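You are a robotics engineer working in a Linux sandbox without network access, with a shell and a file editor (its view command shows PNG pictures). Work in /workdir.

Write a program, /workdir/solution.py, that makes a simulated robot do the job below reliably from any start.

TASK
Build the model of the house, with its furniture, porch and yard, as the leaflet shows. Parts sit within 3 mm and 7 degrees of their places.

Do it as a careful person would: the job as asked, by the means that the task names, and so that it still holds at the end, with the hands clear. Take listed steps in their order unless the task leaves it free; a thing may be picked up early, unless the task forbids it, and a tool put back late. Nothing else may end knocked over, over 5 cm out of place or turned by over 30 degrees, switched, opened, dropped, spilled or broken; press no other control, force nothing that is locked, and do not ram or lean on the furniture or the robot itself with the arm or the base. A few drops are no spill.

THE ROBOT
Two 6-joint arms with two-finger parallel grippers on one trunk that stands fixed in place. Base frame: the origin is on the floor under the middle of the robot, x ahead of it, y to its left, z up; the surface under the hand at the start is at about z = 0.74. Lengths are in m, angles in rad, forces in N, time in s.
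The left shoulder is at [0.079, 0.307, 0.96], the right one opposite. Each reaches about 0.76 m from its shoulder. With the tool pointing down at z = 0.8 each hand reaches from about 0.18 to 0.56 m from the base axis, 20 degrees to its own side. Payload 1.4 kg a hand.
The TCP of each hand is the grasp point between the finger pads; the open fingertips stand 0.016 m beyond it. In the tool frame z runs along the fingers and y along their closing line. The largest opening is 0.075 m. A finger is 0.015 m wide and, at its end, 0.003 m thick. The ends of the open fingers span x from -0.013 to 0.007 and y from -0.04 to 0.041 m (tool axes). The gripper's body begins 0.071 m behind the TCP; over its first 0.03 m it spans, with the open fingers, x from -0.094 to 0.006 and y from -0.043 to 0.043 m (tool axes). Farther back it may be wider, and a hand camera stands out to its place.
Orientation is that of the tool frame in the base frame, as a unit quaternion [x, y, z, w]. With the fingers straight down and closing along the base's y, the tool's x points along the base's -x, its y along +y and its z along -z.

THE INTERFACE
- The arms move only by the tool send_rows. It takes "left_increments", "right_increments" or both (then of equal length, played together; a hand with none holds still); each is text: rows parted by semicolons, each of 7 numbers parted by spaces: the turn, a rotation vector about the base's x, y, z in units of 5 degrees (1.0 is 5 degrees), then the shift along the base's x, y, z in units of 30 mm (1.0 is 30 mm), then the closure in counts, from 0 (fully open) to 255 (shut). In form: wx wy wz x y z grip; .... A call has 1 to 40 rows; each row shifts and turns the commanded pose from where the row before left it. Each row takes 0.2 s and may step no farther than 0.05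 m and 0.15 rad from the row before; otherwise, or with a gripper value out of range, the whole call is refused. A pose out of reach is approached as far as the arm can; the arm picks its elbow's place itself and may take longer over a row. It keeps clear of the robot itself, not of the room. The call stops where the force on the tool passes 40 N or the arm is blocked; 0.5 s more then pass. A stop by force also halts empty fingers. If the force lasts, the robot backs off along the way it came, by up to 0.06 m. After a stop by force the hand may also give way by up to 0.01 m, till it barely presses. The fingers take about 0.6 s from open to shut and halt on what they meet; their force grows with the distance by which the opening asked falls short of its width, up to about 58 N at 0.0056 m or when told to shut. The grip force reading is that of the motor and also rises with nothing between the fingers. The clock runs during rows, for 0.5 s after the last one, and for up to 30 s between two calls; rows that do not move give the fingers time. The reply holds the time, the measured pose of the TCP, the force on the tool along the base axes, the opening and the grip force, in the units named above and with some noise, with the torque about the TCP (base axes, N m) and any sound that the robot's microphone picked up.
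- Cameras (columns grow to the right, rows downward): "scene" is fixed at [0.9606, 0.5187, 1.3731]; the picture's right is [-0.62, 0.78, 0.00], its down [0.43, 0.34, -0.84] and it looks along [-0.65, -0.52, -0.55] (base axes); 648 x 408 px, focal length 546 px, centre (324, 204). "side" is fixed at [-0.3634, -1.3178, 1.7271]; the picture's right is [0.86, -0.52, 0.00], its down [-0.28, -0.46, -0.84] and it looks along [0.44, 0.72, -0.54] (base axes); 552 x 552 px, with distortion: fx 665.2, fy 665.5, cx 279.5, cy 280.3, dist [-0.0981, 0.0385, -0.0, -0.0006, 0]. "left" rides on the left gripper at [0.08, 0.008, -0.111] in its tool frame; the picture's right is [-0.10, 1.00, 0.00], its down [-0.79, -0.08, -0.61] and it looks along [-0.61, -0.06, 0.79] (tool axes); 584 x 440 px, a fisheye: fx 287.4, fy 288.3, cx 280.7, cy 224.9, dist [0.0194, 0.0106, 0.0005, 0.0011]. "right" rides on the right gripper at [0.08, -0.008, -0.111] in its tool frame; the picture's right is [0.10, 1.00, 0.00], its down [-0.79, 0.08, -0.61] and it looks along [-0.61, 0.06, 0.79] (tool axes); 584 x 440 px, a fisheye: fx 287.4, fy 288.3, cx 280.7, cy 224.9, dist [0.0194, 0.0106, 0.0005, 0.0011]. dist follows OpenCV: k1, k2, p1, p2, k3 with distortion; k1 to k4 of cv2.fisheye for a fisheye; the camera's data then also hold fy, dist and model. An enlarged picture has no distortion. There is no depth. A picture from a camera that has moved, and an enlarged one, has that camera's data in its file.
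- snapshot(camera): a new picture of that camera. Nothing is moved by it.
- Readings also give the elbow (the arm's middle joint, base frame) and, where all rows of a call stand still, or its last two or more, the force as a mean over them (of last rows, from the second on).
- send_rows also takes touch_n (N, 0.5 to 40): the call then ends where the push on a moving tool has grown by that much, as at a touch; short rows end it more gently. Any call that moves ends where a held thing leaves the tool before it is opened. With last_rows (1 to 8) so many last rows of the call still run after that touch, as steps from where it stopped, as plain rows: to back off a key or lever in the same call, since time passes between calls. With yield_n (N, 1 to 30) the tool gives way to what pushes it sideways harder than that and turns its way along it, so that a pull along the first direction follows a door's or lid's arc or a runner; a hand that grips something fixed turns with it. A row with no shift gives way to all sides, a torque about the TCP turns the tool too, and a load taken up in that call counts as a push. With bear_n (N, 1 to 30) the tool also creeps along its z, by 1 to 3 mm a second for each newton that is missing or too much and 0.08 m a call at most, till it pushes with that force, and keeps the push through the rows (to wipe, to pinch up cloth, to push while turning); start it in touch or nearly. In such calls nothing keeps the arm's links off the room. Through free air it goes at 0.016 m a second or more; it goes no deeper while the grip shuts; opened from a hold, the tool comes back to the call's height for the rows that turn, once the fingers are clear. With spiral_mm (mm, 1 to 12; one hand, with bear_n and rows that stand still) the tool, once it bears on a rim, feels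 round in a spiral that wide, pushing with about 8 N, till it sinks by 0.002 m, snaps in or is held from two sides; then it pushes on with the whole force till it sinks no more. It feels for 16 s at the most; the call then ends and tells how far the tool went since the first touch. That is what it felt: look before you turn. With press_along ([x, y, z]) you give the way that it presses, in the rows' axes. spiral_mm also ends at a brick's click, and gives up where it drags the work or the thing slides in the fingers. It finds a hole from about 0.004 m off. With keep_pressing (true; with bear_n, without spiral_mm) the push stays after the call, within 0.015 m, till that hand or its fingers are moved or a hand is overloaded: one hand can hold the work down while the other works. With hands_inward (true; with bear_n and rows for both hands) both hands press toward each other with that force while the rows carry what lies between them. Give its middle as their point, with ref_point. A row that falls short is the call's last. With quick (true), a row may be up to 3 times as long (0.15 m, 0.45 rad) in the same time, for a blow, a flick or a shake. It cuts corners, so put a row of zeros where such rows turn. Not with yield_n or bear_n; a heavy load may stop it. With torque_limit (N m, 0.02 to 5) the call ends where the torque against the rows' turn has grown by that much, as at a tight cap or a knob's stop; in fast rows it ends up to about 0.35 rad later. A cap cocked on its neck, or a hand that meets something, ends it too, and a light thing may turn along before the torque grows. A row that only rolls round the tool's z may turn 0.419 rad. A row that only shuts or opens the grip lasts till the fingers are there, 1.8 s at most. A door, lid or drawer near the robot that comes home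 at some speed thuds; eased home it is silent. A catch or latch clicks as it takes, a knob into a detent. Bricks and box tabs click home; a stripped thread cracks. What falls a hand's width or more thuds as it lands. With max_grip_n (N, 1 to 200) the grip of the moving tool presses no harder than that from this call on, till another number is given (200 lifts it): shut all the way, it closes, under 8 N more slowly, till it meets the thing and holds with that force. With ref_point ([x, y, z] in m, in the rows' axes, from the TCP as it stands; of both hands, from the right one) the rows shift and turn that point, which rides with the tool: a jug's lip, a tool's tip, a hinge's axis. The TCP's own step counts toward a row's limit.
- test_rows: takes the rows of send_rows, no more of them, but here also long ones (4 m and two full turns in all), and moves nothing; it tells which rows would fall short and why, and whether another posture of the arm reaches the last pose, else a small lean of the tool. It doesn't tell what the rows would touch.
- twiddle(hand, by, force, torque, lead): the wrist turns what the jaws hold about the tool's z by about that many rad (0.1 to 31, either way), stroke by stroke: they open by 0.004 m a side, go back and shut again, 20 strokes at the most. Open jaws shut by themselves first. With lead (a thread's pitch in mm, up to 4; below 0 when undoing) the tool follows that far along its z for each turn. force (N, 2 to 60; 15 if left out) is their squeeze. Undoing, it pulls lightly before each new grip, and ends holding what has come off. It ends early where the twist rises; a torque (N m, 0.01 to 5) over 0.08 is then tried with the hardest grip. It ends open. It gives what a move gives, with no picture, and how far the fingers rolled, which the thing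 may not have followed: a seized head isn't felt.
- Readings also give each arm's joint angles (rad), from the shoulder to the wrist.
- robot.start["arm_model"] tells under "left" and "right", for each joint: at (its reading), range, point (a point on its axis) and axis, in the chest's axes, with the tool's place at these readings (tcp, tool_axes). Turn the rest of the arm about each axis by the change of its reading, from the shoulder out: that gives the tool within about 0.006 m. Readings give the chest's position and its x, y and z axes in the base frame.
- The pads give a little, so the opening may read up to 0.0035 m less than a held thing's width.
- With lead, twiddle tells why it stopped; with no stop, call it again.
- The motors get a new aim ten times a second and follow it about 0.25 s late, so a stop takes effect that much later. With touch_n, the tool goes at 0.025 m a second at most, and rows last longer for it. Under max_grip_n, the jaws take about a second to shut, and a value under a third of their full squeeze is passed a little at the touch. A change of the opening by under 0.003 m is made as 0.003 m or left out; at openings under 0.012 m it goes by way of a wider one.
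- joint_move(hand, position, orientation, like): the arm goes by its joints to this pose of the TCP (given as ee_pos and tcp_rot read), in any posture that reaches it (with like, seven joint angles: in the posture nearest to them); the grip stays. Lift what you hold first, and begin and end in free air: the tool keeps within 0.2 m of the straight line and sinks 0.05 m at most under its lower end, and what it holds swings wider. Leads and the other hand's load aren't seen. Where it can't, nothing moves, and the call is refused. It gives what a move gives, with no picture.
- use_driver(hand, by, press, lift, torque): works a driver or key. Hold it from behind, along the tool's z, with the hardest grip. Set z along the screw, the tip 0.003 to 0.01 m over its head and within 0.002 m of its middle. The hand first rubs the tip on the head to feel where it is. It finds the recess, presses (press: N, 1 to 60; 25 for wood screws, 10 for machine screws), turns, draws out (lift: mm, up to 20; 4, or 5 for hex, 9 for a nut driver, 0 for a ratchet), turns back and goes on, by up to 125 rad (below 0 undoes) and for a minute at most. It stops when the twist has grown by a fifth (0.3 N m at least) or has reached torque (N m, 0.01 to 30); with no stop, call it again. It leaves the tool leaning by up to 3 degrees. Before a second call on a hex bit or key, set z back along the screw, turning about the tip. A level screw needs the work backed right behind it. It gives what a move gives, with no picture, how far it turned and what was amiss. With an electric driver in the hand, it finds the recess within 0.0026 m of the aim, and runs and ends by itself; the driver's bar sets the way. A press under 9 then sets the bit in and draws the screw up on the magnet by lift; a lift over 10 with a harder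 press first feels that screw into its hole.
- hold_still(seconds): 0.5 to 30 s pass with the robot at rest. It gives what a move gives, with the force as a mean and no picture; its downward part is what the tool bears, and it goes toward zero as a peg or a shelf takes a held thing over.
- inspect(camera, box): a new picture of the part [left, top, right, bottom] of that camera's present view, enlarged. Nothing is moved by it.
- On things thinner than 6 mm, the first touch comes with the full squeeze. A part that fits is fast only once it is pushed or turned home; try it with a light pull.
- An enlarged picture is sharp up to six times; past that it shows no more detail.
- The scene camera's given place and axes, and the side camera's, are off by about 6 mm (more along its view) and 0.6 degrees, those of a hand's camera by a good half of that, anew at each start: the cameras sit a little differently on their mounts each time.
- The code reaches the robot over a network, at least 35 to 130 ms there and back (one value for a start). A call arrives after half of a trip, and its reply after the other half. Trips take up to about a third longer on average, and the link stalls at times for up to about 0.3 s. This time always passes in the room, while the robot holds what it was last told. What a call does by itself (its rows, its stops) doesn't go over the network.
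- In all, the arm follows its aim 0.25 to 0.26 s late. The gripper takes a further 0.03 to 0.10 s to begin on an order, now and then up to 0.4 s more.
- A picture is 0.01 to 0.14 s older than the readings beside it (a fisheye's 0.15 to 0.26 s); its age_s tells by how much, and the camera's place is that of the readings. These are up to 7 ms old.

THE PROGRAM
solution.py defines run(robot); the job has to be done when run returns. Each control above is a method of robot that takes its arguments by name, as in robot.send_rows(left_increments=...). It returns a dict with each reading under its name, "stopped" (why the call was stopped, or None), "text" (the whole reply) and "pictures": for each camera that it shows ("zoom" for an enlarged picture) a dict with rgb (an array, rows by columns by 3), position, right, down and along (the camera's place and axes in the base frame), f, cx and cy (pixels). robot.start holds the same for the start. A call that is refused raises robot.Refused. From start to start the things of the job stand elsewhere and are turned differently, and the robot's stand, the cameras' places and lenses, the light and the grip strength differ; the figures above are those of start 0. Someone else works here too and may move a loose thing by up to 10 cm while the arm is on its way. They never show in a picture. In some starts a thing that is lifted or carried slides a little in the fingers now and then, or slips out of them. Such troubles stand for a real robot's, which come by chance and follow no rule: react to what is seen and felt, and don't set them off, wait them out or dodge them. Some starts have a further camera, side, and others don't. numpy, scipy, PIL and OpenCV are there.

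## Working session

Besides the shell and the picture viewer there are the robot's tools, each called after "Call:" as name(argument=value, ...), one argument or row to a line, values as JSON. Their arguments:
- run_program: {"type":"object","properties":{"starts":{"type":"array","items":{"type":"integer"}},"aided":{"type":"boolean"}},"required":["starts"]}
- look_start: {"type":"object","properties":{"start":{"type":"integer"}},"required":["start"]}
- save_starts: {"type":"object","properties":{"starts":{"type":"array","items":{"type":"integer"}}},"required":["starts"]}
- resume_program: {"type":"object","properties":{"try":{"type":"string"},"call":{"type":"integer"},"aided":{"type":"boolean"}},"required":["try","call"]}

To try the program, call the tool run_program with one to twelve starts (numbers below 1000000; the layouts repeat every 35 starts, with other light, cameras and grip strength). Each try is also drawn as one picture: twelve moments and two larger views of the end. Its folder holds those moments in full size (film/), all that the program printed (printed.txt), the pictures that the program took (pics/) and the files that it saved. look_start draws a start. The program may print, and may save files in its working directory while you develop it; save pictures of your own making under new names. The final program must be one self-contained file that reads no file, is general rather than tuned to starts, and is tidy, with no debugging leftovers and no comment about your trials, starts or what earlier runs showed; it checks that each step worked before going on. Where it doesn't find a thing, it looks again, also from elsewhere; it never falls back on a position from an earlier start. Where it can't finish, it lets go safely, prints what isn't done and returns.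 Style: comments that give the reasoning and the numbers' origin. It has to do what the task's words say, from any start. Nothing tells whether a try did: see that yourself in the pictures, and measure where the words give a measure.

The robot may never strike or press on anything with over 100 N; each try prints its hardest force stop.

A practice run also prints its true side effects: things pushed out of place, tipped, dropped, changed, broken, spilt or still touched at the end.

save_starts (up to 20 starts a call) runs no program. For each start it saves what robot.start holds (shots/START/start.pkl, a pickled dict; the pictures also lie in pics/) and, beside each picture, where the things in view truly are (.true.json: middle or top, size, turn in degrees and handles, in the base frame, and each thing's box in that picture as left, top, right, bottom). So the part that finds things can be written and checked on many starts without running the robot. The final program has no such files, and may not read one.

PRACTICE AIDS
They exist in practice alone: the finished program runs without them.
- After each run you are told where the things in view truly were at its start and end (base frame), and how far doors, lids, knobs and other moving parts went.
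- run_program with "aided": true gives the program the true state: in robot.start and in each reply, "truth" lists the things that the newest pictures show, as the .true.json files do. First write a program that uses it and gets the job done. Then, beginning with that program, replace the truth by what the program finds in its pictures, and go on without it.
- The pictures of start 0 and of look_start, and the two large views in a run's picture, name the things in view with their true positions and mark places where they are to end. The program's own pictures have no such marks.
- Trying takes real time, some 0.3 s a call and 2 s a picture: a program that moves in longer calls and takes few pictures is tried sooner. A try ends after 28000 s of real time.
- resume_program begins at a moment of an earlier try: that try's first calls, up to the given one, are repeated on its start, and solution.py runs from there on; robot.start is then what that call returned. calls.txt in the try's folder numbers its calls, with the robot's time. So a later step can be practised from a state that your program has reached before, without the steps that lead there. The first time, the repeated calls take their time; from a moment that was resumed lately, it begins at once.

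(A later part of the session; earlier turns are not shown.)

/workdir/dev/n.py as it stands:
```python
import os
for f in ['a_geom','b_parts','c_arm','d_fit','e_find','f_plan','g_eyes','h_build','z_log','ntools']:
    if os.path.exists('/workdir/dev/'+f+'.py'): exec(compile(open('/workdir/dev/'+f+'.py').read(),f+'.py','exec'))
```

```bash
cd /workdir/dev; cat d_fit.py e_find.py
```

```text
# ----------------------------------------------------------------------------------------------
# Measuring: the edges of known shapes are fitted to the pictures. Cameras and things are
# adjusted together, so what counts (a part against its hole) doesn't rest on the arm's readings.
# ----------------------------------------------------------------------------------------------

# A body's support is about 0.75 where it is and 0.3 where it isn't.
SHOWN, GONE = 0.5, 0.38


def direction(steps):
    """Which of eight directions these steps in a picture have."""
    return np.round(np.arctan2(steps[..., 1], steps[..., 0]) * 8 / np.pi).astype(int) % 8


class View:
    """A picture, the Body that stands for its camera (x right, y down, z along), and what blocks it."""

    def __init__(self, picture, camera, blockers=()):
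        self.camera, self.blockers = camera, list(blockers)
        self.rgb = np.asarray(picture['rgb'])
        self.size = np.array(self.rgb.shape[1::-1])
        self.f = np.array([picture['f'], picture.get('fy', picture['f'])], float)
        self.centre = np.array([picture['cx'], picture['cy']], float) - 0.5
        self.lens, self.dist = picture.get('model'), picture.get('dist')
        self.claim([], [])

    def image(self):
        return cv2.GaussianBlur(self.rgb.astype(np.float32), (0, 0), 0.8)

    @property
    def eye(self):
        return self.camera.T[:3, 3]

    def pixels(self, rays):
        """Directions in the camera's axes to pixels."""
        x, y, z = np.moveaxis(rays, -1, 0)
        if self.lens == 'fisheye':
            r = np.sqrt(x * x + y * y) + 1e-12
            a = np.arctan2(r, z)
            gain = a / r * np.polyval([*self.dist[::-1], 1], a * a)
            x, y = x * gain, y * gain
        else:
            x, y = x / np.maximum(z, 1e-6), y / np.maximum(z, 1e-6)
            if self.lens:
                k1, k2, p1, p2, k3 = self.dist
                r2 = np.minimum(x * x + y * y, 1.0)
                gain = 1 + r2 * (k1 + r2 * (k2 + r2 * k3))
                x, y = x * gain + 2 * p1 * x * y + p2 * (r2 + 2 * x * x), y * gain + p1 * (r2 + 2 * y * y) + 2 * p2 * x * y
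        return np.stack([x * self.f[0] + self.centre[0], y * self.f[1] + self.centre[1]], -1)

    def project(self, points):
        return self.pixels(apply(inv(self.camera.T), points))

    def rays(self, pixels):
        """Pixels to unit directions in the base frame."""
        xy = (pixels - self.centre) / self.f
        if self.lens == 'fisheye':
            a = r = length(xy)[..., None] + 1e-12
            for _ in range(5):
                a = r / np.polyval([*self.dist[::-1], 1], a * a)
            local = np.concatenate([xy / r * np.sin(a), np.cos(a)], -1)
        else:
            local = np.concatenate([xy, np.ones_like(xy[..., :1])], -1)
            for _ in range(4 if self.lens else 0):
                local[..., :2] += (pixels - self.pixels(local)) / self.f
        return unit(local) @ self.camera.T[:3, :3].T

    def inside(self, pixels, margin=2):
        u, v = np.moveaxis(pixels, -1, 0)
        ok = (u >= margin) & (v >= margin) & (u <= self.size[0] - 1 - margin) & (v <= self.size[1] - 1 - margin)
        if self.lens == 'fisheye':  # its corners are black beyond about 315 px
            ok &= (u - self.centre[0]) ** 2 + (v - self.centre[1]) ** 2 < 305 ** 2
        return ok

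    def frame(self, points, border):
        """The square to enlarge so as to show these points, or None if the whole picture does as well."""
        pixels = self.project(points)
        low, high = pixels.min(0), pixels.max(0)
        side = max((high - low).max() + 2 * border * self.f[0] / length(points - self.eye).mean(), self.size[0] / 6)
        corner = np.clip((low + high - side) / 2, 0, self.size - side)
        return [int(v) for v in (*corner, *(corner + side))] if side < 0.7 * self.size[1] else None

    def sample(self, pixels):
        flat = pixels.reshape(len(pixels), -1, 2).astype(np.float32)
        colours = cv2.remap(self.image, flat, None, cv2.INTER_LINEAR, borderMode=cv2.BORDER_REPLICATE)
        return colours.reshape(*pixels.shape[:-1], 3)

    def depth(self, rays, others):
        """How far these rays get before they meet the other bodies or the robot."""
        return cast([*others, *self.blockers], self.eye, rays)

    def shows(self, points, others):
        ok = self.inside(self.project(points))
        sight = points[ok] - self.eye
        ok[ok] = self.depth(unit(sight), others) > length(sight) - 0.3 * MM
        return ok

    def edges_of(self, body, others, spacing=6):
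        """The edge points of a body that this view should show, every so many pixels, and the steps between them."""
        eye = apply(inv(body.T), self.eye)
        pixel = max(length(eye - body.shape.middle), 0.08) / self.f[0]
        spacing = max(spacing * pixel, 0.5 * MM, body.shape.radius / 60)
        points, along = body.shape.seen_edges(eye, spacing)
        ok = self.shows(apply(body.T, points), [other for other in others if other is not body])
        return points[ok], along[ok] * spacing

    def claim(self, bodies, others, anew=True):
        """Mark the edges of these bodies with their directions: they are no sign of any other body."""
        if anew:
            self.claimers, self.claims = [], np.zeros(self.size[::-1], np.uint8)
        for body in bodies:
            self.claimers.append(body)
            points, steps = self.edges_of(body, others)
            ends = self.project(apply(body.T, np.stack([points - 0.7 * steps, points + 0.7 * steps], 1)))
            width = int(max(4, 1.1 * MM * self.f[0] / length(body.middle - self.eye)))
            directions = direction(ends[:, 1] - ends[:, 0])
            for k in np.unique(directions):
                cv2.polylines(self.claims, list(np.int32(16 * ends[directions == k])), False, int(k) + 1, width, shift=4)

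    def claimed(self, pixels, directions):
        u, v = np.moveaxis((pixels + 0.5).clip(0, self.size - 1).astype(int), -1, 0)
        marks = self.claims[v, u]
        return (marks > 0) & ((marks - directions) % 8 <= 2)


class Matches:
    """For each visible edge point of a body, the strongest steps of colour within reach across it."""

    def __init__(self, view, body, others, reach):
        self.view, self.body = view, body
        self.points, along = view.edges_of(body, others)
        self.count = len(self.points)
        if not self.count:
            return
        T = inv(view.camera.T) @ body.T
        sight = apply(T, self.points)
        ray = unit(sight)
        self.across = unit(np.cross(ray, along @ T[:3, :3].T))
        # Pixels per radian across the edge, so that all below is in pixels for any lens.
        place = view.pixels(ray)
        tangent = unit(view.pixels(ray + 1e-4 * np.cross(self.across, ray)) - place)
        normal = np.c_[-tangent[:, 1], tangent[:, 0]]
        self.scale = ((view.pixels(ray + 1e-4 * self.across) - place) * normal).sum(1) / 1e-4
        self.density = np.abs(self.scale) / length(sight)  # pixels per metre
        span = np.ceil(np.clip(reach * np.median(self.density), 3, 50))
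        offsets = np.arange(-span - 2, span + 3)
        grid = (place[:, None, None] + offsets[:, None, None] * normal[:, None, None]
                + np.array([-2, 0, 2])[:, None] * tangent[:, None, None])
        profile = view.sample(grid).mean(2)
        # Steps in dark places count for more, as they do for the eye.
        step = length(profile[:, 2:] - profile[:, :-2]) / 2 / np.sqrt((profile[:, 1:-1].mean(2) + 40) / 160)
        left, mid, right = step[:, :-2], step[:, 1:-1], step[:, 2:]
        peak = np.where((mid > left) & (mid >= right), mid, 0)
        if body not in view.claimers:
            claimed = view.claimed(grid[:, 2:-2, 1], direction(tangent)[:, None])
            peak[claimed] = 0
            self.count -= claimed[:, int(span)].sum()
        best = np.argsort(-peak, axis=1)[:, :4]
        left, mid, right, peak = (np.take_along_axis(v, best, 1) for v in (left, mid, right, peak))
        self.offsets = offsets[2:-2][best] + 0.5 * (left - right) / np.minimum(left - 2 * mid + right, -1e-6)
        self.strength = peak ** 2 / (peak ** 2 + 8.0 ** 2) * (peak / (peak.max(1, keepdims=True) + 1e-6)) ** 0.5

    def terms(self, blur):
        """Each point's distance from its likely step, in blurs; its weight; its place; the distance's gradient."""
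        camera = self.view.camera.T
        world = apply(self.body.T, self.points)
        sight = world - camera[:3, 3]
        blur = np.maximum(blur * self.density, 1.0)
        normal = self.across @ camera[:3, :3].T * (self.scale / length(sight) / blur)[:, None]
        gap = (sight * normal).sum(1)[:, None] - self.offsets / blur[:, None]
        share = self.strength * np.exp(-0.5 * gap ** 2)
        total = share.sum(1)
        return (share * gap).sum(1) / (total + 1e-9), total / (total + 0.15), world, normal

    def support(self):
        """How many of the edge points have a clear step right on them."""
        return min(self.terms(0.4 * MM)[1].sum(), self.count) if self.count else 0.0


def adjust(matches, priors, blurs):
    """Gauss-Newton over the bodies in priors, {body: (pose, covariance)} in their parents' frames.

    Returns their new covariances.
    """
    slot = {body: slice(6 * i, 6 * i + 6) for i, body in enumerate(priors)}
    for blur in blurs:
        H, g = np.zeros((6 * len(slot),) * 2), np.zeros(6 * len(slot))
        for body, (T, covariance) in priors.items():
            H[slot[body], slot[body]] = np.linalg.inv(covariance)
            g[slot[body]] = np.linalg.solve(covariance, difference(body.local, T))
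        frames = {body: (body.T[:3, 3], body.parent.T[:3, :3] if body.parent else np.eye(3)) for body in slot}
        for m in matches:
            residual, weight, world, normal = m.terms(blur)
            # A point is good to half a blur. Neighbours share their errors, so no more than 60 count.
            w = 2 * np.sqrt(weight * min(1, 60 / m.count))
            J = np.zeros((len(world), len(g)))
            for sign, moved in ((1, m.body), (-1, m.view.camera)):
                for body in frames.keys() & moved.lineage():
                    origin, axes = frames[body]
                    J[:, slot[body]] += np.c_[np.cross(world - origin, normal) @ axes, normal @ axes] * (sign * w[:, None])
            H += J.T @ J
            g += J.T @ (residual * w)
        step = -np.linalg.solve(H, g)
        for body in slot:
            body.local = nudged(body.local, step[slot[body]])
    covariance = np.linalg.inv(H)
    return {body: covariance[slot[body], slot[body]] for body in slot}


def fit(pairs, others, priors, reach):
    """Fit each (view, body), searching ever nearer. Returns the last matches and the covariances."""
    for reach in np.geomspace(reach, 1.2 * MM, max(2, int(np.log2(reach / (0.6 * MM)) + 0.7))):
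        matches = [m for m in (Matches(view, body, others, reach) for view, body in pairs) if m.count > 3]
        pairs = [(m.view, m.body) for m in matches]
        covariances = adjust(matches, priors, np.geomspace(reach / 2, reach / 5, 4))
    return matches, covariances


def support(matches, body):
    """The share of a body's edge points that were found; a mere handful counts for little."""
    own = [m for m in matches if m.body is body]
    return sum(m.support() for m in own) / (sum(m.count for m in own) + 10)


def best_fit(pairs, others, body, starts, prior, reach):
    """Parallel edges leave false fits beside the true one: fit from several starts and keep the best. Its support."""
    results = []
    for body.local in starts:
        matches, _ = fit(pairs, others, {body: prior}, reach)
        results.append((sum(m.support() for m in matches) / (sum(m.count for m in matches) + 10), body.local))
    shown, body.local = max(results, key=lambda result: result[0])
    return shown


# ----------------------------------------------------------------------------------------------
# Finding: many poses of a shape are scored against all pictures at once, and the best are bred on.
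# ----------------------------------------------------------------------------------------------

# The paints as the cameras show them in middling light.
COLOURS = {'beige': (206, 183, 141), 'blue': (90, 100, 104), 'brick': (106, 58, 43), 'brown': (78, 50, 31),
           'chimney': (128, 64, 49), 'green': (103, 128, 68), 'grey': (85, 81, 76), 'leaf': (59, 81, 47),
           'orange': (200, 115, 60), 'red': (172, 85, 70), 'rug': (66, 38, 28), 'slate': (95, 91, 90),
           'sofa': (105, 81, 52), 'tan': (105, 80, 55), 'trunk': (55, 43, 26), 'white': (178, 162, 138),
           'yellow': (158, 122, 42)}
# Directions all round, about 14 degrees apart.
LOOKS = (about(2, np.arange(200) * 2.39996) @ about(1, np.arccos(np.linspace(0.995, -0.995, 200))))[:, :, 2]
SAMPLES = 48
FAN = np.cos((np.arange(8)[:, None] - np.arange(0, 8, 2)) * np.pi / 8) ** 2  # how much each edge direction has of four others
# The scores from which a find is worth a closer look, is believed after one, and needs none.
FOUND, LIKELY, SURE = 0.19, 0.27, 0.36


def tone(rgb):
    """Hue and brightness, in units of how much light and shade change them."""
    r, g, b = np.moveaxis(np.log(np.asarray(rgb, np.float32) + 10), -1, 0)
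    return np.stack([(r - g) / 0.15, (b - g) / 0.18, (r + g + b) / 3 / 0.55], -1)


@functools.cache
def appearance(shape, look):
    """What shows of a shape from one direction: rows of edge point, its direction, face point, its tone."""
    eye = shape.middle + LOOKS[look] * max(0.25, 2 * shape.radius)
    points, along = shape.seen_edges(eye, shape.radius / 16)
    rays = unit(RANDOM.uniform(shape.low, shape.high, (400, 3)) - eye)
    reach = shape.cast(eye, rays)
    faces = eye + rays[np.isfinite(reach)] * reach[np.isfinite(reach), None]
    faces = [(*point, *tone(COLOURS[name])) for point, name in zip(faces, shape.colours(faces)) if name] or [(np.nan,) * 6]
    return np.c_[np.resize(RANDOM.permutation(np.c_[points, along]), (SAMPLES, 6)), np.resize(faces, (SAMPLES, 6))].astype(np.float32)


def edge_maps(view):
    """For each pixel, how far it is (in thirds of a pixel) to an edge of each of eight directions."""
    gain = 8 / np.sqrt((view.image.mean(2, keepdims=True) + 40) / 160)
    dx, dy = (cv2.Sobel(view.image, cv2.CV_32F, *order, scale=1 / 8) * gain for order in ((1, 0), (0, 1)))
    floor = max(16, 2.5 * np.median(np.hypot(dx, dy).max(2)))  # well above this camera's grain
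    edges = cv2.Canny(dx.astype(np.int16), dy.astype(np.int16), floor, 1.7 * floor, L2gradient=True) > 0
    slant = np.arctan2(2 * (dx * dy).sum(2), (dx * dx - dy * dy).sum(2)) / 2 + np.pi / 2
    maps = [cv2.distanceTransform(np.uint8(~edges | (np.abs(np.sin(slant - k * np.pi / 8)) > 0.33)), cv2.DIST_L2, 3)
            for k in range(8)]
    return np.minimum(3 * np.stack(maps, -1), 255).astype(np.uint8)


class Search:
    """Some pictures, and the bodies that are known to stand in them."""
    STEP = 4  # pixels between the rays that tell what the known bodies hide

    def __init__(self, views, known):
        self.views, self.known = views, list(known)
        self.edges, self.tones = [edge_maps(view) for view in views], [tone(view.image) for view in views]
        grids = [np.stack(np.meshgrid(*(np.arange(0, n, self.STEP) + 1.5 for n in view.size)), -1) for view in views]
        self.rays = [view.rays(grid).reshape(-1, 3) for view, grid in zip(views, grids)]
        self.depths = [view.depth(rays, known).reshape(grid.shape[:2]) for view, rays, grid in zip(views, self.rays, grids)]
        for view in views:
            view.claim(known, known)

    def add(self, body):
        self.known.append(body)
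        for view, rays, depth in zip(self.views, self.rays, self.depths):
            np.minimum(depth, body.cast(view.eye, rays).reshape(depth.shape), out=depth)
            view.claim([body], self.known, anew=False)

    def prospects(self, shape, middles):
        """By view and by place: the pixel of a shape's middle, the pixels to a metre there, and whether it shows."""
        for view, depth in zip(self.views, self.depths):
            sight = apply(inv(view.camera.T), middles)
            pixels, density = view.pixels(sight), view.f[0] / length(sight)
            u, v = (pixels + 0.5).clip(0, view.size - 1).astype(int).T
            clear = view.inside(pixels) & (depth[v // self.STEP, u // self.STEP] > length(sight))
            near = view.inside(pixels, -0.7 * shape.radius * density) & (sight[:, 2] > 0)
            yield u, v, density, clear * 0.5 + near * 0.5

    def score(self, shape, poses, blur, rough=False):
        """How well the shape shows at each pose, from 0 to 1, with edges allowed to be off by blur.

        A rough score makes do with a quarter of the samples, in each pose's three best views.
        """
        total, weight = np.zeros(len(poses)), np.zeros(len(poses))
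        samples = SAMPLES // 4 if rough else SAMPLES
        _, _, densities, shown = np.stack(list(self.prospects(shape, apply(poses, shape.middle))), 1)
        ranks = np.argsort(np.argsort(-densities * shown, 0), 0)
        used = (shown > 0) & (ranks < (3 if rough else 8))
        for view, edges, tones, depth, density, some in zip(self.views, self.edges, self.tones, self.depths, densities, used):
            for chunk in np.array_split(np.flatnonzero(some), some.sum() // 2000 + 1) if some.any() else ():
                M = (inv(view.camera.T) @ poses[chunk]).astype(np.float32)
                looks, which = np.unique((-apply(M, shape.middle)[:, None] @ M[:, :3, :3] @ LOOKS.T)[:, 0].argmax(1), return_inverse=True)
                rows = np.array([appearance(shape, look)[:samples] for look in looks])[which]

                def lookup(points):
                    pixels = np.nan_to_num(view.pixels(points), nan=-9)
                    u, v = np.moveaxis((pixels + 0.5).clip(0, view.size - 1).astype(int), -1, 0)
                    return pixels, u, v, view.inside(pixels) & (depth[v // self.STEP, u // self.STEP] > length(points) - 8 * MM)

                points = apply(M, rows[..., :3])
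                pixels, u, v, seen = lookup(points)
                k = direction(view.pixels(points + 1e-3 * rows[..., 3:6] @ M[:, :3, :3].swapaxes(1, 2)) - pixels)
                width = 3 * np.maximum(blur * density[chunk], 1.2)[:, None]
                along, across = (np.exp(-0.5 * (edges[v, u, (k + n) % 8] / width) ** 2) for n in (0, 4))
                # In clutter there are edges of every direction; those across count against.
                telling = seen * np.where(view.claimed(pixels, k), 0.2, 1)
                hits = (along - 0.4 * along * across) * telling * (telling > 0.5)
                line = hits.sum(1) / (telling.sum(1) + 1)
                # Long lines of other things fit a shape's edges of one direction only; so its worst direction counts, too.
                worst = (((hits[:, None] @ FAN[k])[:, 0] + line[:, None]) / ((telling[:, None] @ FAN[k])[:, 0] + 1)).min(1)
                line = np.sqrt(line * worst)
                _, u, v, lit = lookup(apply(M, rows[:, :samples // 2, 6:9]))
                alike = np.nan_to_num(np.exp(-0.5 * length(tones[v, u] - rows[:, :samples // 2, 9:]) ** 2))
                paint = ((alike * lit).sum(1) + 0.5) / (lit.sum(1) + 1)
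                # A picture counts as far as it shows the shape whole and large.
                share = seen.mean(1) * np.minimum(shape.radius * density[chunk] / 30, 1)
                total[chunk] += share * line * (0.25 + 0.75 * paint)
                weight[chunk] += share
        return total / (weight + 0.15)

    def likely(self, shape, places):
        """The places, raised onto what is under them; first those with the shape's colours and edges all round."""
        places = np.c_[places[:, :2], self.ground(places)]
        paints = tone([COLOURS[solid.colour] for solid in shape.solids if solid.colour])
        sums = np.zeros((3, len(places)))
        prospects = self.prospects(shape, places + Z * 0.6 * (shape.high - shape.low).min())
        for edges, tones, (u, v, density, shown) in zip(self.edges, self.tones, prospects):
            radius = shape.radius * density
            weight = (shown == 1) * np.minimum(radius / 30, 1) ** 2
            sums += (weight, weight * np.exp(-0.5 * length(tones[v, u][:, None] - paints).min(1) ** 2),
                     weight * np.exp(-0.5 * (edges[v, u] / (3 * 0.6 * radius[:, None])) ** 2).mean(1))
        return places[np.argsort(-sums[1] * sums[2] / (sums[0] + 0.15) ** 2)]

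    def ground(self, points):
        """The height of the known bodies under these points."""
        sky = np.r_[points.mean(0)[:2], 100]
        rays = unit(points - sky)
        return 100 + rays[:, 2] * cast(self.known, sky, rays)

    def seeds(self, kind, rests, places):
        """The poses of a kind resting in these ways at these places, turned all round."""
        step = min(1.3 * grid_step(kind.shape) / kind.shape.radius, 30 * DEG)
        poses = []
        for rest in rests:
            full = 2 * np.pi / (len(kind.turns) if abs(rest[2, 2]) > 0.99 else 1)
            turns = about(2, np.linspace(0, full, int(np.ceil(full / step)), endpoint=False))
            poses.append((pose(turns[:, None], places) @ rest).reshape(-1, 4, 4))
        return np.concatenate(poses)

    def breed(self, shape, seeds, scatter, blur, keep=4):
        """The best few distinct poses near the seeds. scatter is how far off a seed may be."""
        if len(seeds) > 3000:
            seeds = seeds[np.argsort(-self.score(shape, seeds, blur, rough=True))[:max(1000, len(seeds) // 40)]]
        poses = distinct(shape, seeds[np.argsort(-self.score(shape, seeds, blur))], 2 * blur, 12 * keep)
        centring = pose(p=shape.middle)
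        for narrowing, count in ((0.8, 8), (0.6, 5), (0.45, 3), (0.3, 2), (0.2, 1)):
            changes = RANDOM.normal(size=(len(poses), 32, 6)) * scatter * narrowing
            changes[:, 0] = 0
            changes[:, :12, [0, 1, 5]] = 0  # most things stand level on what is under them
            children = nudged(poses[:, None] @ centring, changes) @ inv(centring)
            scores = self.score(shape, children.reshape(-1, 4, 4), blur * narrowing).reshape(len(poses), -1)
            poses = children[np.arange(len(poses)), scores.argmax(1)][np.argsort(-scores.max(1))]
            poses = distinct(shape, poses, blur, count * keep)
        return poses

    def sound(self, shape, poses):
        """1 for a pose that rests on the known bodies; less if it hangs in the air or sticks in them."""
        inside = (gaps(apply(poses, shape.core), 0, self.known) < -0.5 * MM).mean(1)
        resting = gaps(apply(poses, shape.skin(6 * MM)), 0, self.known).min(1) < 4 * MM
        return np.clip(1.25 - 4 * inside, 0, 1) * np.where(resting, 1, 0.6)

    def polish(self, shape, poses, covariance, reach):
        """Fit each of these poses; the best score and pose."""
        results = []
        for T in poses:
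            body = Body(shape, T)
            fit([(view, body) for view in self.views], self.known, {body: (T, covariance)}, reach)
            results.append(body.T)
        scores = self.score(shape, np.array(results), 0.7 * MM) * self.sound(shape, np.array(results))
        return scores.max(), results[scores.argmax()]

    def find(self, kind, rests, places):
        """The best score and pose of a part that lies loose at one of these places."""
        step = grid_step(kind.shape)
        tilt = min(8, 0.25 / kind.shape.radius)  # what a step of the mat's height does to a part of this size
        scatter = six((tilt, tilt, min(12, 0.6 * step / kind.shape.radius / DEG)), (0.6 * step / MM, 0.6 * step / MM, 3))
        poses = self.breed(kind.shape, self.seeds(kind, rests, places), scatter, 0.6 * step)
        return self.polish(kind.shape, poses, np.diag(scatter ** 2), 0.4 * step)

    def near(self, kind, T):
        """The best score and pose of a part that stands about at T, but may lean or face the other way."""
        shape = kind.shape
        scatter = six(min(10, 0.4 / shape.radius), 4)
        ways = [T] + [T @ at(yaw=180)] * (len(kind.turns) == 1)
        poses = [self.breed(shape, scattered(way, np.diag((1.5 * scatter) ** 2), 1500), scatter, 3 * MM) for way in ways]
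        return self.polish(shape, [T, *np.concatenate(poses)], np.diag(scatter ** 2), 2.5 * MM)


def grid_step(shape):
    return max(5 * MM, shape.radius / 12)


def grid(shape, low, high):
    """Places over a rectangle of the table, as close as a search for this shape needs them."""
    x, y = np.meshgrid(*(np.arange(a, b, grid_step(shape)) for a, b in zip(low[:2], high[:2])))
    return np.c_[x.ravel(), y.ravel(), np.full(x.size, TABLE_TOP)]


def distinct(shape, poses, apart, count):
    """The first so many poses that differ from all before them by more than apart."""
    corners = apply(poses, np.array([shape.low, shape.high, (shape.low[0], shape.high[1], shape.low[2])]))
    kept, free = [], np.ones(len(poses), bool)
    while free.any() and len(kept) < count:
        kept.append(free.argmax())
        free &= length(corners - corners[kept[-1]]).max(1) > apart
    return poses[kept]
```

```bash
cd /workdir/dev; cat f_plan.py; cat u4.py
```

```text
# ----------------------------------------------------------------------------------------------
# Planning: which hand takes a part by which grasp, and the way there. Costs are in units of
# "about as risky as a tool that leans by 45 degrees"; what can't be done costs inf.
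# ----------------------------------------------------------------------------------------------

TAKE_GAP, LEAVE_GAP = 14 * MM, 8 * MM  # how much wider than a part the fingers are before and after
STANDOFF = 40 * MM                     # a hand looks at a part from here, and leaves it to here
OVERHEAD = 16 * MM                     # a part arrives this far above where it could touch its seat
MARGIN = 18 * MM                       # what a travelling hand keeps from everything
# From its camera, a hand's fingers are seen between 30 and 55 degrees off the tool's axis.
CLEAR_VIEW, BEHIND_FINGERS = 18 * DEG, 42 * DEG
REGRASP = 5                            # the cost of changing the grasp on the way


class Part(Body):
    def __init__(self, kind, T=None, parent=None):
        super().__init__(kind.shape, T, parent)
        self.kind, self.shunned, self.alarm, self.searches = kind, [], GONE, 0

    @property
    def placed(self):
        """Whether it has ever been seen."""
        return self.local is not None

    def near(self, other, margin=0):
        return length(self.middle - other.middle) < self.shape.radius + margin


class Seat(Part):
    """A place for a part. Its gates are the heights at which the part has to be threaded on its way down."""

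    def __init__(self, kind, local, parent, gates=None):
        super().__init__(kind, local, parent)
        self.gates = gates or (kind.depth,)

    def above(self, height):
        return self.T @ pose(p=Z * height)

    def misfit(self, part):
        """How far the part's middle is from its place, and by how much it is turned."""
        T = inv(self.T) @ part.T
        turns = length(difference(T, self.kind.turns)[:, :3]).min() if len(self.kind.turns) <= 4 else angle(T[:3, 2], Z)
        return length(apply(T, self.shape.middle) - self.shape.middle), turns

    def holds(self, part):
        """The task allows 3 mm and 7 degrees; the rest is kept for the error of measuring."""
        return part.kind is self.kind and all(np.less(self.misfit(part), (2.4 * MM, 5 * DEG)))


def backed(tool, distance=STANDOFF):
    return tool @ pose(p=-Z * distance)


def rate(arm, tools, openings, obstacles, spare):
    """The cost of each row of tool poses; its first pose is the one at the work."""
    shape = tools.shape[:-3]
    tools, openings = tools.reshape(-1, *tools.shape[-3:]), np.broadcast_to(openings, shape).ravel().clip(None, WIDEST)
    cost, ease, room = np.full(len(tools), np.inf), np.ones(len(tools)), np.ones(len(tools))
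    ok = np.flatnonzero((slack(joints_for(arm.side, tools[:, 0])) > -0.35) & (tools[:, 0, 2, 2] < 0.3))
    for k in range(tools.shape[1]):
        if len(ok):
            q = arm.joints(tools[ok, k], 2)
            ease[ok] = np.minimum(ease[ok], slack(q))
            q, ok = q[ease[ok] > spare], ok[ease[ok] > spare]
        if len(ok):
            room[ok] = np.minimum(room[ok], arm.clearance(q, openings[ok], obstacles))
            ok = ok[room[ok] > (spare - 0.05) * 0.03]
    cost[ok] = ((angle(tools[ok, 0, :3, 2], -Z) / (45 * DEG)) ** 2 + 2 * (1 - np.minimum(ease[ok] / 0.3, 1)) ** 2
                + 2 * (1 - np.minimum(room[ok] / (5 * MM), 1)) ** 2)
    return cost.reshape(shape)


def take_costs(arm, kind, T, grasps, widths, obstacles, spare=0.05):
    """For a part that stands at T: by grasp and by the way round."""
    tools = T @ kind.turns @ grasps[:, None]
    ways = np.stack([tools, backed(tools), shifted(tools, Z * (kind.depth + 10 * MM))], 2)
    return rate(arm, ways, widths[:, None] + TAKE_GAP, obstacles, spare)


def put_costs(arm, seat, grasps, widths, obstacles, spare=0.05, short=0):
    """By grasp and by the way round. The part is let go short of its seat by this much."""
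    held = seat.kind.turns @ grasps[:, None]
    low = seat.above(short) @ held
    ways = np.stack([low, seat.above(seat.gates[0] + OVERHEAD) @ held, backed(low, STANDOFF / 2)], 2)
    return rate(arm, ways, widths[:, None] + LEAVE_GAP, obstacles, spare)


def route(arm, goal, obstacles, margin):
    """Joint angles to go through to goal, keeping margin from all things, except near the two ends."""
    ends = np.array([arm.q, goal])
    load = arm.cargo
    opening = arm.opening if arm.load else max(arm.opening, WIDEST * (1 - arm.grip / 255))
    room = arm.clearances(ends, opening, obstacles, load)

    def free(q, slope):
        need = (room - MM + slope * length((q[:, None] - ends) * LEVERS)[..., None]).min(1).clip(None, margin)
        return (arm.clearances(q, opening, obstacles, load) >= need).all(1)

    tools = arm.tool(ends)
    exits = [way for d in (0.03, 0.06, 0.1) for way in (shifted(tools, Z * d), backed(tools, d))]
    for slope, count in ((0.25, 0), (0.25, 150), (0.1, 400), (0, 400)):
        between = ends[0] + RANDOM.uniform(-0.2, 1.2, (count, 1)).clip(0, 1) * (ends[1] - ends[0])
        between += RANDOM.normal(size=(count, 6)) * RANDOM.uniform(0, 0.35, (count, 1))
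        nodes = arm.joints(np.concatenate([*exits, shifted(arm.tool(between), RANDOM.uniform(0, 0.18, (count, 1)) * Z)]), 1)
        nodes = nodes[slack(nodes) > 0]
        nodes = np.vstack([ends, nodes[free(nodes, slope)][:70]]) if len(nodes) else ends
        span = length((nodes[:, None] - nodes) * LEVERS)
        cost, sound = span + 0.04, set()
        # Legs are checked only as the shortest way comes to need them.
        for _ in range(150):
            distance, before = dijkstra(cost, indices=0, return_predecessors=True)
            if np.isinf(distance[1]):
                break
            path = [1]
            while path[0]:
                path.insert(0, before[path[0]])
            for a, b in itertools.pairwise(path):
                if (a, b) not in sound and not free(np.linspace(nodes[a], nodes[b], int(span[a, b] / 0.01) + 3), slope).all():
                    cost[a, b] = cost[b, a] = np.inf
                    break
                sound.add((a, b))
            else:
                return nodes[path[1:]]
    raise NoWay(f'the {arm.name} arm has no free way')


def viewpoints(arm, target, distances, obstacles, bearing=CLEAR_VIEW):
    """The joint angles from which the hand's camera has target at this angle from the tool's axis."""
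    azimuth, pitch, roll, distance = (v.ravel() for v in np.meshgrid(
        np.arange(0, 360, 20) * DEG, np.arange(10, 81, 14) * DEG, np.array([0, -35, 35, -70, 70]) * DEG, distances))
    sight = about(2, azimuth) @ about(1, -pitch) @ about(2, roll)
    R = sight @ about(1, bearing) @ DOWN
    q = arm.joints(pose(R, target + sight[:, :, 2] * distance[:, None] - R @ inv(arm.hand.local)[:3, 3]), 2)
    q = q[slack(q) > 0.1]
    return q[arm.clearance(q, WIDEST, obstacles, arm.cargo) > MARGIN] if len(q) else q


def telling(eye, body, others, blind):
    """How many of a body's edge points show from eye, and how well they tell its place along blind."""
    points, along = body.shape.seen_edges(apply(inv(body.T), eye), body.shape.radius / 16)
    sight = apply(body.T, points) - eye
    across = unit(np.cross(sight, along @ body.T[:3, :3].T))[cast(others, eye, unit(sight)) > length(sight) - 0.3 * MM]
    return (0.08 + (across @ blind) ** 2).sum()


def meetings(giver, taker, given, taken, widths, part, obstacles):
    """The giver's joint angles at which both hands can have the part by these grasps, or None."""
    places = np.array(list(itertools.product((0.27, 0.33, 0.39), (-0.12, -0.04, 0.04, 0.12), (0.88, 0.93, 0.98, 1.03))))
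    poses = pose(Rotation.random(6000, RANDOM).as_matrix(), RANDOM.choice(places, 6000)) @ pose(p=-part.shape.middle)
    poses = poses[(slack(joints_for(giver.side, poses @ given)) > 0.1) & (slack(joints_for(taker.side, poses @ taken)) > 0.1)]
    if not len(poses):
        return None
    cost = poses[:, 2, 3] * 10  # the lower, the shorter a fall
    for arm, grasp, width in zip((giver, taker), (given, taken), widths):
        cost = cost + rate(arm, np.stack([poses @ grasp, backed(poses @ grasp)], 1), width + TAKE_GAP, obstacles, 0.15)
    for k in np.argsort(cost)[:min(12, np.isfinite(cost).sum())]:
        q = giver.joints(poses[k] @ given)
        taking = taker.joints(np.array([poses[k] @ taken, backed(poses[k] @ taken)]))
        if (gaps(apply(poses[k], part.shape.skin(8 * MM)), 0, obstacles).min() > 15 * MM
                and taker.clearance(taking, widths[1] + TAKE_GAP, giver.bodies(q, widths[0] + LEAVE_GAP)).min() > 2 * MM):
            return q
    return None


def next_move(arms, part, seat, spots, obstacles, spare):
    """The first move of the cheapest way to get a part into its seat.

    ('take', arm, grasp, width), ('put', arm, seat, turn) or ('pass', giver, q, taker, grasp, width).
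    If no one grasp will do, the part is set down at one of the spots, or changes hands, or both.
    """
    kind, holder = part.kind, next((arm for arm in arms if arm.load is part), None)
    grasps, widths, costs = kind.grasps
    for grasp in part.shunned:
        costs = costs + 1.5 * np.exp(-length(difference(kind.turns @ grasps[:, None], grasp) / six(20, 6)).min(1) ** 2)
    if holder:
        own = inv(part.local)[None], np.array([holder.opening + MM])
        starts = {holder: (np.zeros(1), *own)}
    else:
        taking = {arm: take_costs(arm, kind, part.T, grasps, widths, obstacles, spare) + costs[:, None] for arm in arms}
        starts = {arm: (cost.min(1), grasps, widths) for arm, cost in taking.items()}
    allowance = (min(spare, 0), kind.drop) if holder else (0.05, 0)
    options = []

    def offer(cost, arm, i, move):
        if np.isfinite(cost):
            grasp = None if holder else kind.turns[taking[arm][i].argmin()] @ grasps[i]
            options.append((cost, move if holder else ('take', arm, grasp, widths[i])))

    def offer_puts(place, then):
        for arm, (cost, held, held_widths) in starts.items():
            some = np.flatnonzero(np.isfinite(cost))
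            if len(some):
                total = put_costs(arm, place, held[some], held_widths[some], obstacles, *allowance) + cost[some, None] + then
                i, k = np.unravel_index(total.argmin(), total.shape)
                offer(total.min(), arm, some[i], ('put', arm, place, kind.turns[k]))

    def best():
        return min(options, key=lambda option: option[0], default=(np.inf, None))

    offer_puts(seat, 0)
    if spots and best()[0] > REGRASP + 3:
        finish = {arm: put_costs(arm, seat, grasps, widths, obstacles).min(1) + costs for arm in arms}
        useful = []
        for spot in spots():
            then = min((take_costs(arm, kind, spot.T, grasps[ok], widths[ok], obstacles).min(1) + cost[ok]).min(initial=np.inf)
                       for arm, cost in finish.items() for ok in [np.isfinite(cost)])
            if np.isfinite(then) and (holder or length(spot.middle - part.middle) > 5 * MM):
                useful.append((spot, then + REGRASP))
                offer_puts(*useful[-1])
            if len(options) > 8:
                break
        if best()[0] > 2 * REGRASP + 5:
            for giver, (cost, held, held_widths) in starts.items():
                taker = next(arm for arm in arms if arm is not giver)
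                onward = np.min([finish[taker]] + [put_costs(taker, spot, grasps, widths, obstacles).min(1) + then + costs
                                                   for spot, then in useful[:4]], 0)
                for total, i, grasp, width in passes(kind, cost, held, held_widths, onward)[:25]:
                    q = meetings(giver, taker, held[i], grasp, (held_widths[i], width), part, obstacles)
                    if q is not None:
                        offer(total + REGRASP, giver, i, ('pass', giver, q, taker, grasp, width))
                        break
    if not options:
        raise NoWay(f'no grasp brings the {kind.name} to its place')
    return best()[1]


def passes(kind, cost, held, held_widths, onward):
    """Pairs of grasps that leave room for both hands, cheapest first: cost, giver's number, grasp, width."""
    grasps, widths, _ = kind.grasps
    turns = kind.turns[::max(1, len(kind.turns) // 4)]
    takers = np.flatnonzero(np.isfinite(onward))
    takers = takers[np.argsort(onward[takers] + RANDOM.random(len(takers)))[:70]]
    pairs = []
    for i in np.argsort(cost + RANDOM.random(len(cost)))[:min(20, np.isfinite(cost).sum())] if len(takers) else ():
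        giver = [Body(hand_shape(round((held_widths[i] + LEAVE_GAP) / MM)), held[i])]
        tools = turns[:, None] @ grasps[takers]
        room = gaps(apply(tools, hand_points(np.minimum(widths[takers] + TAKE_GAP, WIDEST))), HAND_RADII, giver).min(2)
        pairs += [(cost[i] + onward[takers[j]] + 2 * (1 - min(room[k, j] / (10 * MM), 1)), i, tools[k, j], widths[takers[j]])
                  for k, j in zip(*np.nonzero(room > 3 * MM))]
    return sorted(pairs, key=lambda pair: pair[0])
if 'MM' not in globals(): exec(open('n.py').read())
use('u2.py')
def world(s):
    class R: start=start(s)
    b=Dry(R); B=true_bodies(s); b.tray.local=true_tray(s); b.things.append(b.tray); b.leaflet=Body(LEAFLET,np.eye(4),b.tray); b.unseen=[]
    def add(kind,T): b.place(next(p for p in b.parts if p.kind is kind and p not in b.things),T)
    for x in B:
        if x.kind is not TRAY:
            T=x.T
            if x.tilt>60:
                R=x.T[:3,:3]@(about(1,86*DEG) if x.kind is TABLE else about(0,-90*DEG)); c=x.middle; T=pose(R,c-R@x.shape.middle); T=shifted(T,Z*(.74-apply(T,x.shape.corners)[:,2].min()))
            elif x.tilt>1: T=shifted(T,Z*.002)
            add(x.kind,T)
    for p in b.missing: add(p.kind,b.tray.T@SLOTS[{TREE:12,POT:11}.get(p.kind,12)][1])
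    return b
class Dry(Builder):
    def perform(self,part,action,a,*m):
        if action=='take':
            a.load=part; a.opening=m[1]-MM; tool=part.T@m[0]; part.parent=a.hand; part.local=inv(m[0]); self.txt+=a.name[0].upper()+'%.0f'%(angle(tool[:3,2],-Z)/DEG)+('' if part.kind is self.want else '['+part.kind.name+']')
        elif action=='put':
            a.load=None; tool=m[0].T@m[1]@inv(part.local); self.place(part,m[0].T@m[1]); self.txt+='>%.0f'%(angle(tool[:3,2],-Z)/DEG)+'*'*(m[0] not in self.seats)
        else:
            a.load=None; b=m[1]; b.load=part; b.opening=m[3]-MM; part.parent=b.hand; part.local=inv(m[2]); self.txt+='=PASS'+b.name[0]
def simulate(s,verbose=False,b=None):
    b=b or world(s); line=[]
    for seat in b.seats:
        b.txt=''; b.want=seat.kind; t=time.time()
        for _ in range(10):
            if b.sitter(seat): break
            try: b.advance(seat)
            except Trouble as e: b.txt+='FAIL'; break
        if not b.sitter(seat):
            b.txt+='!!'
            for a in b.arms: a.load=None
            b.place(next(p for p in b.parts if p.kind is seat.kind and p not in b.done),seat.T)
        if verbose or any(k in b.txt for k in ('*','!!','PASS')): line.append('%s:%s(%.0fs)'%(seat.kind.name.replace(' ','')[:8],b.txt,time.time()-t))
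    print(s,*line,flush=True)
if __name__=='__main__':
    for s in map(int,sys.argv[2:]) if len(sys.argv)>2 else range(35): simulate(s,int(sys.argv[1]))
```

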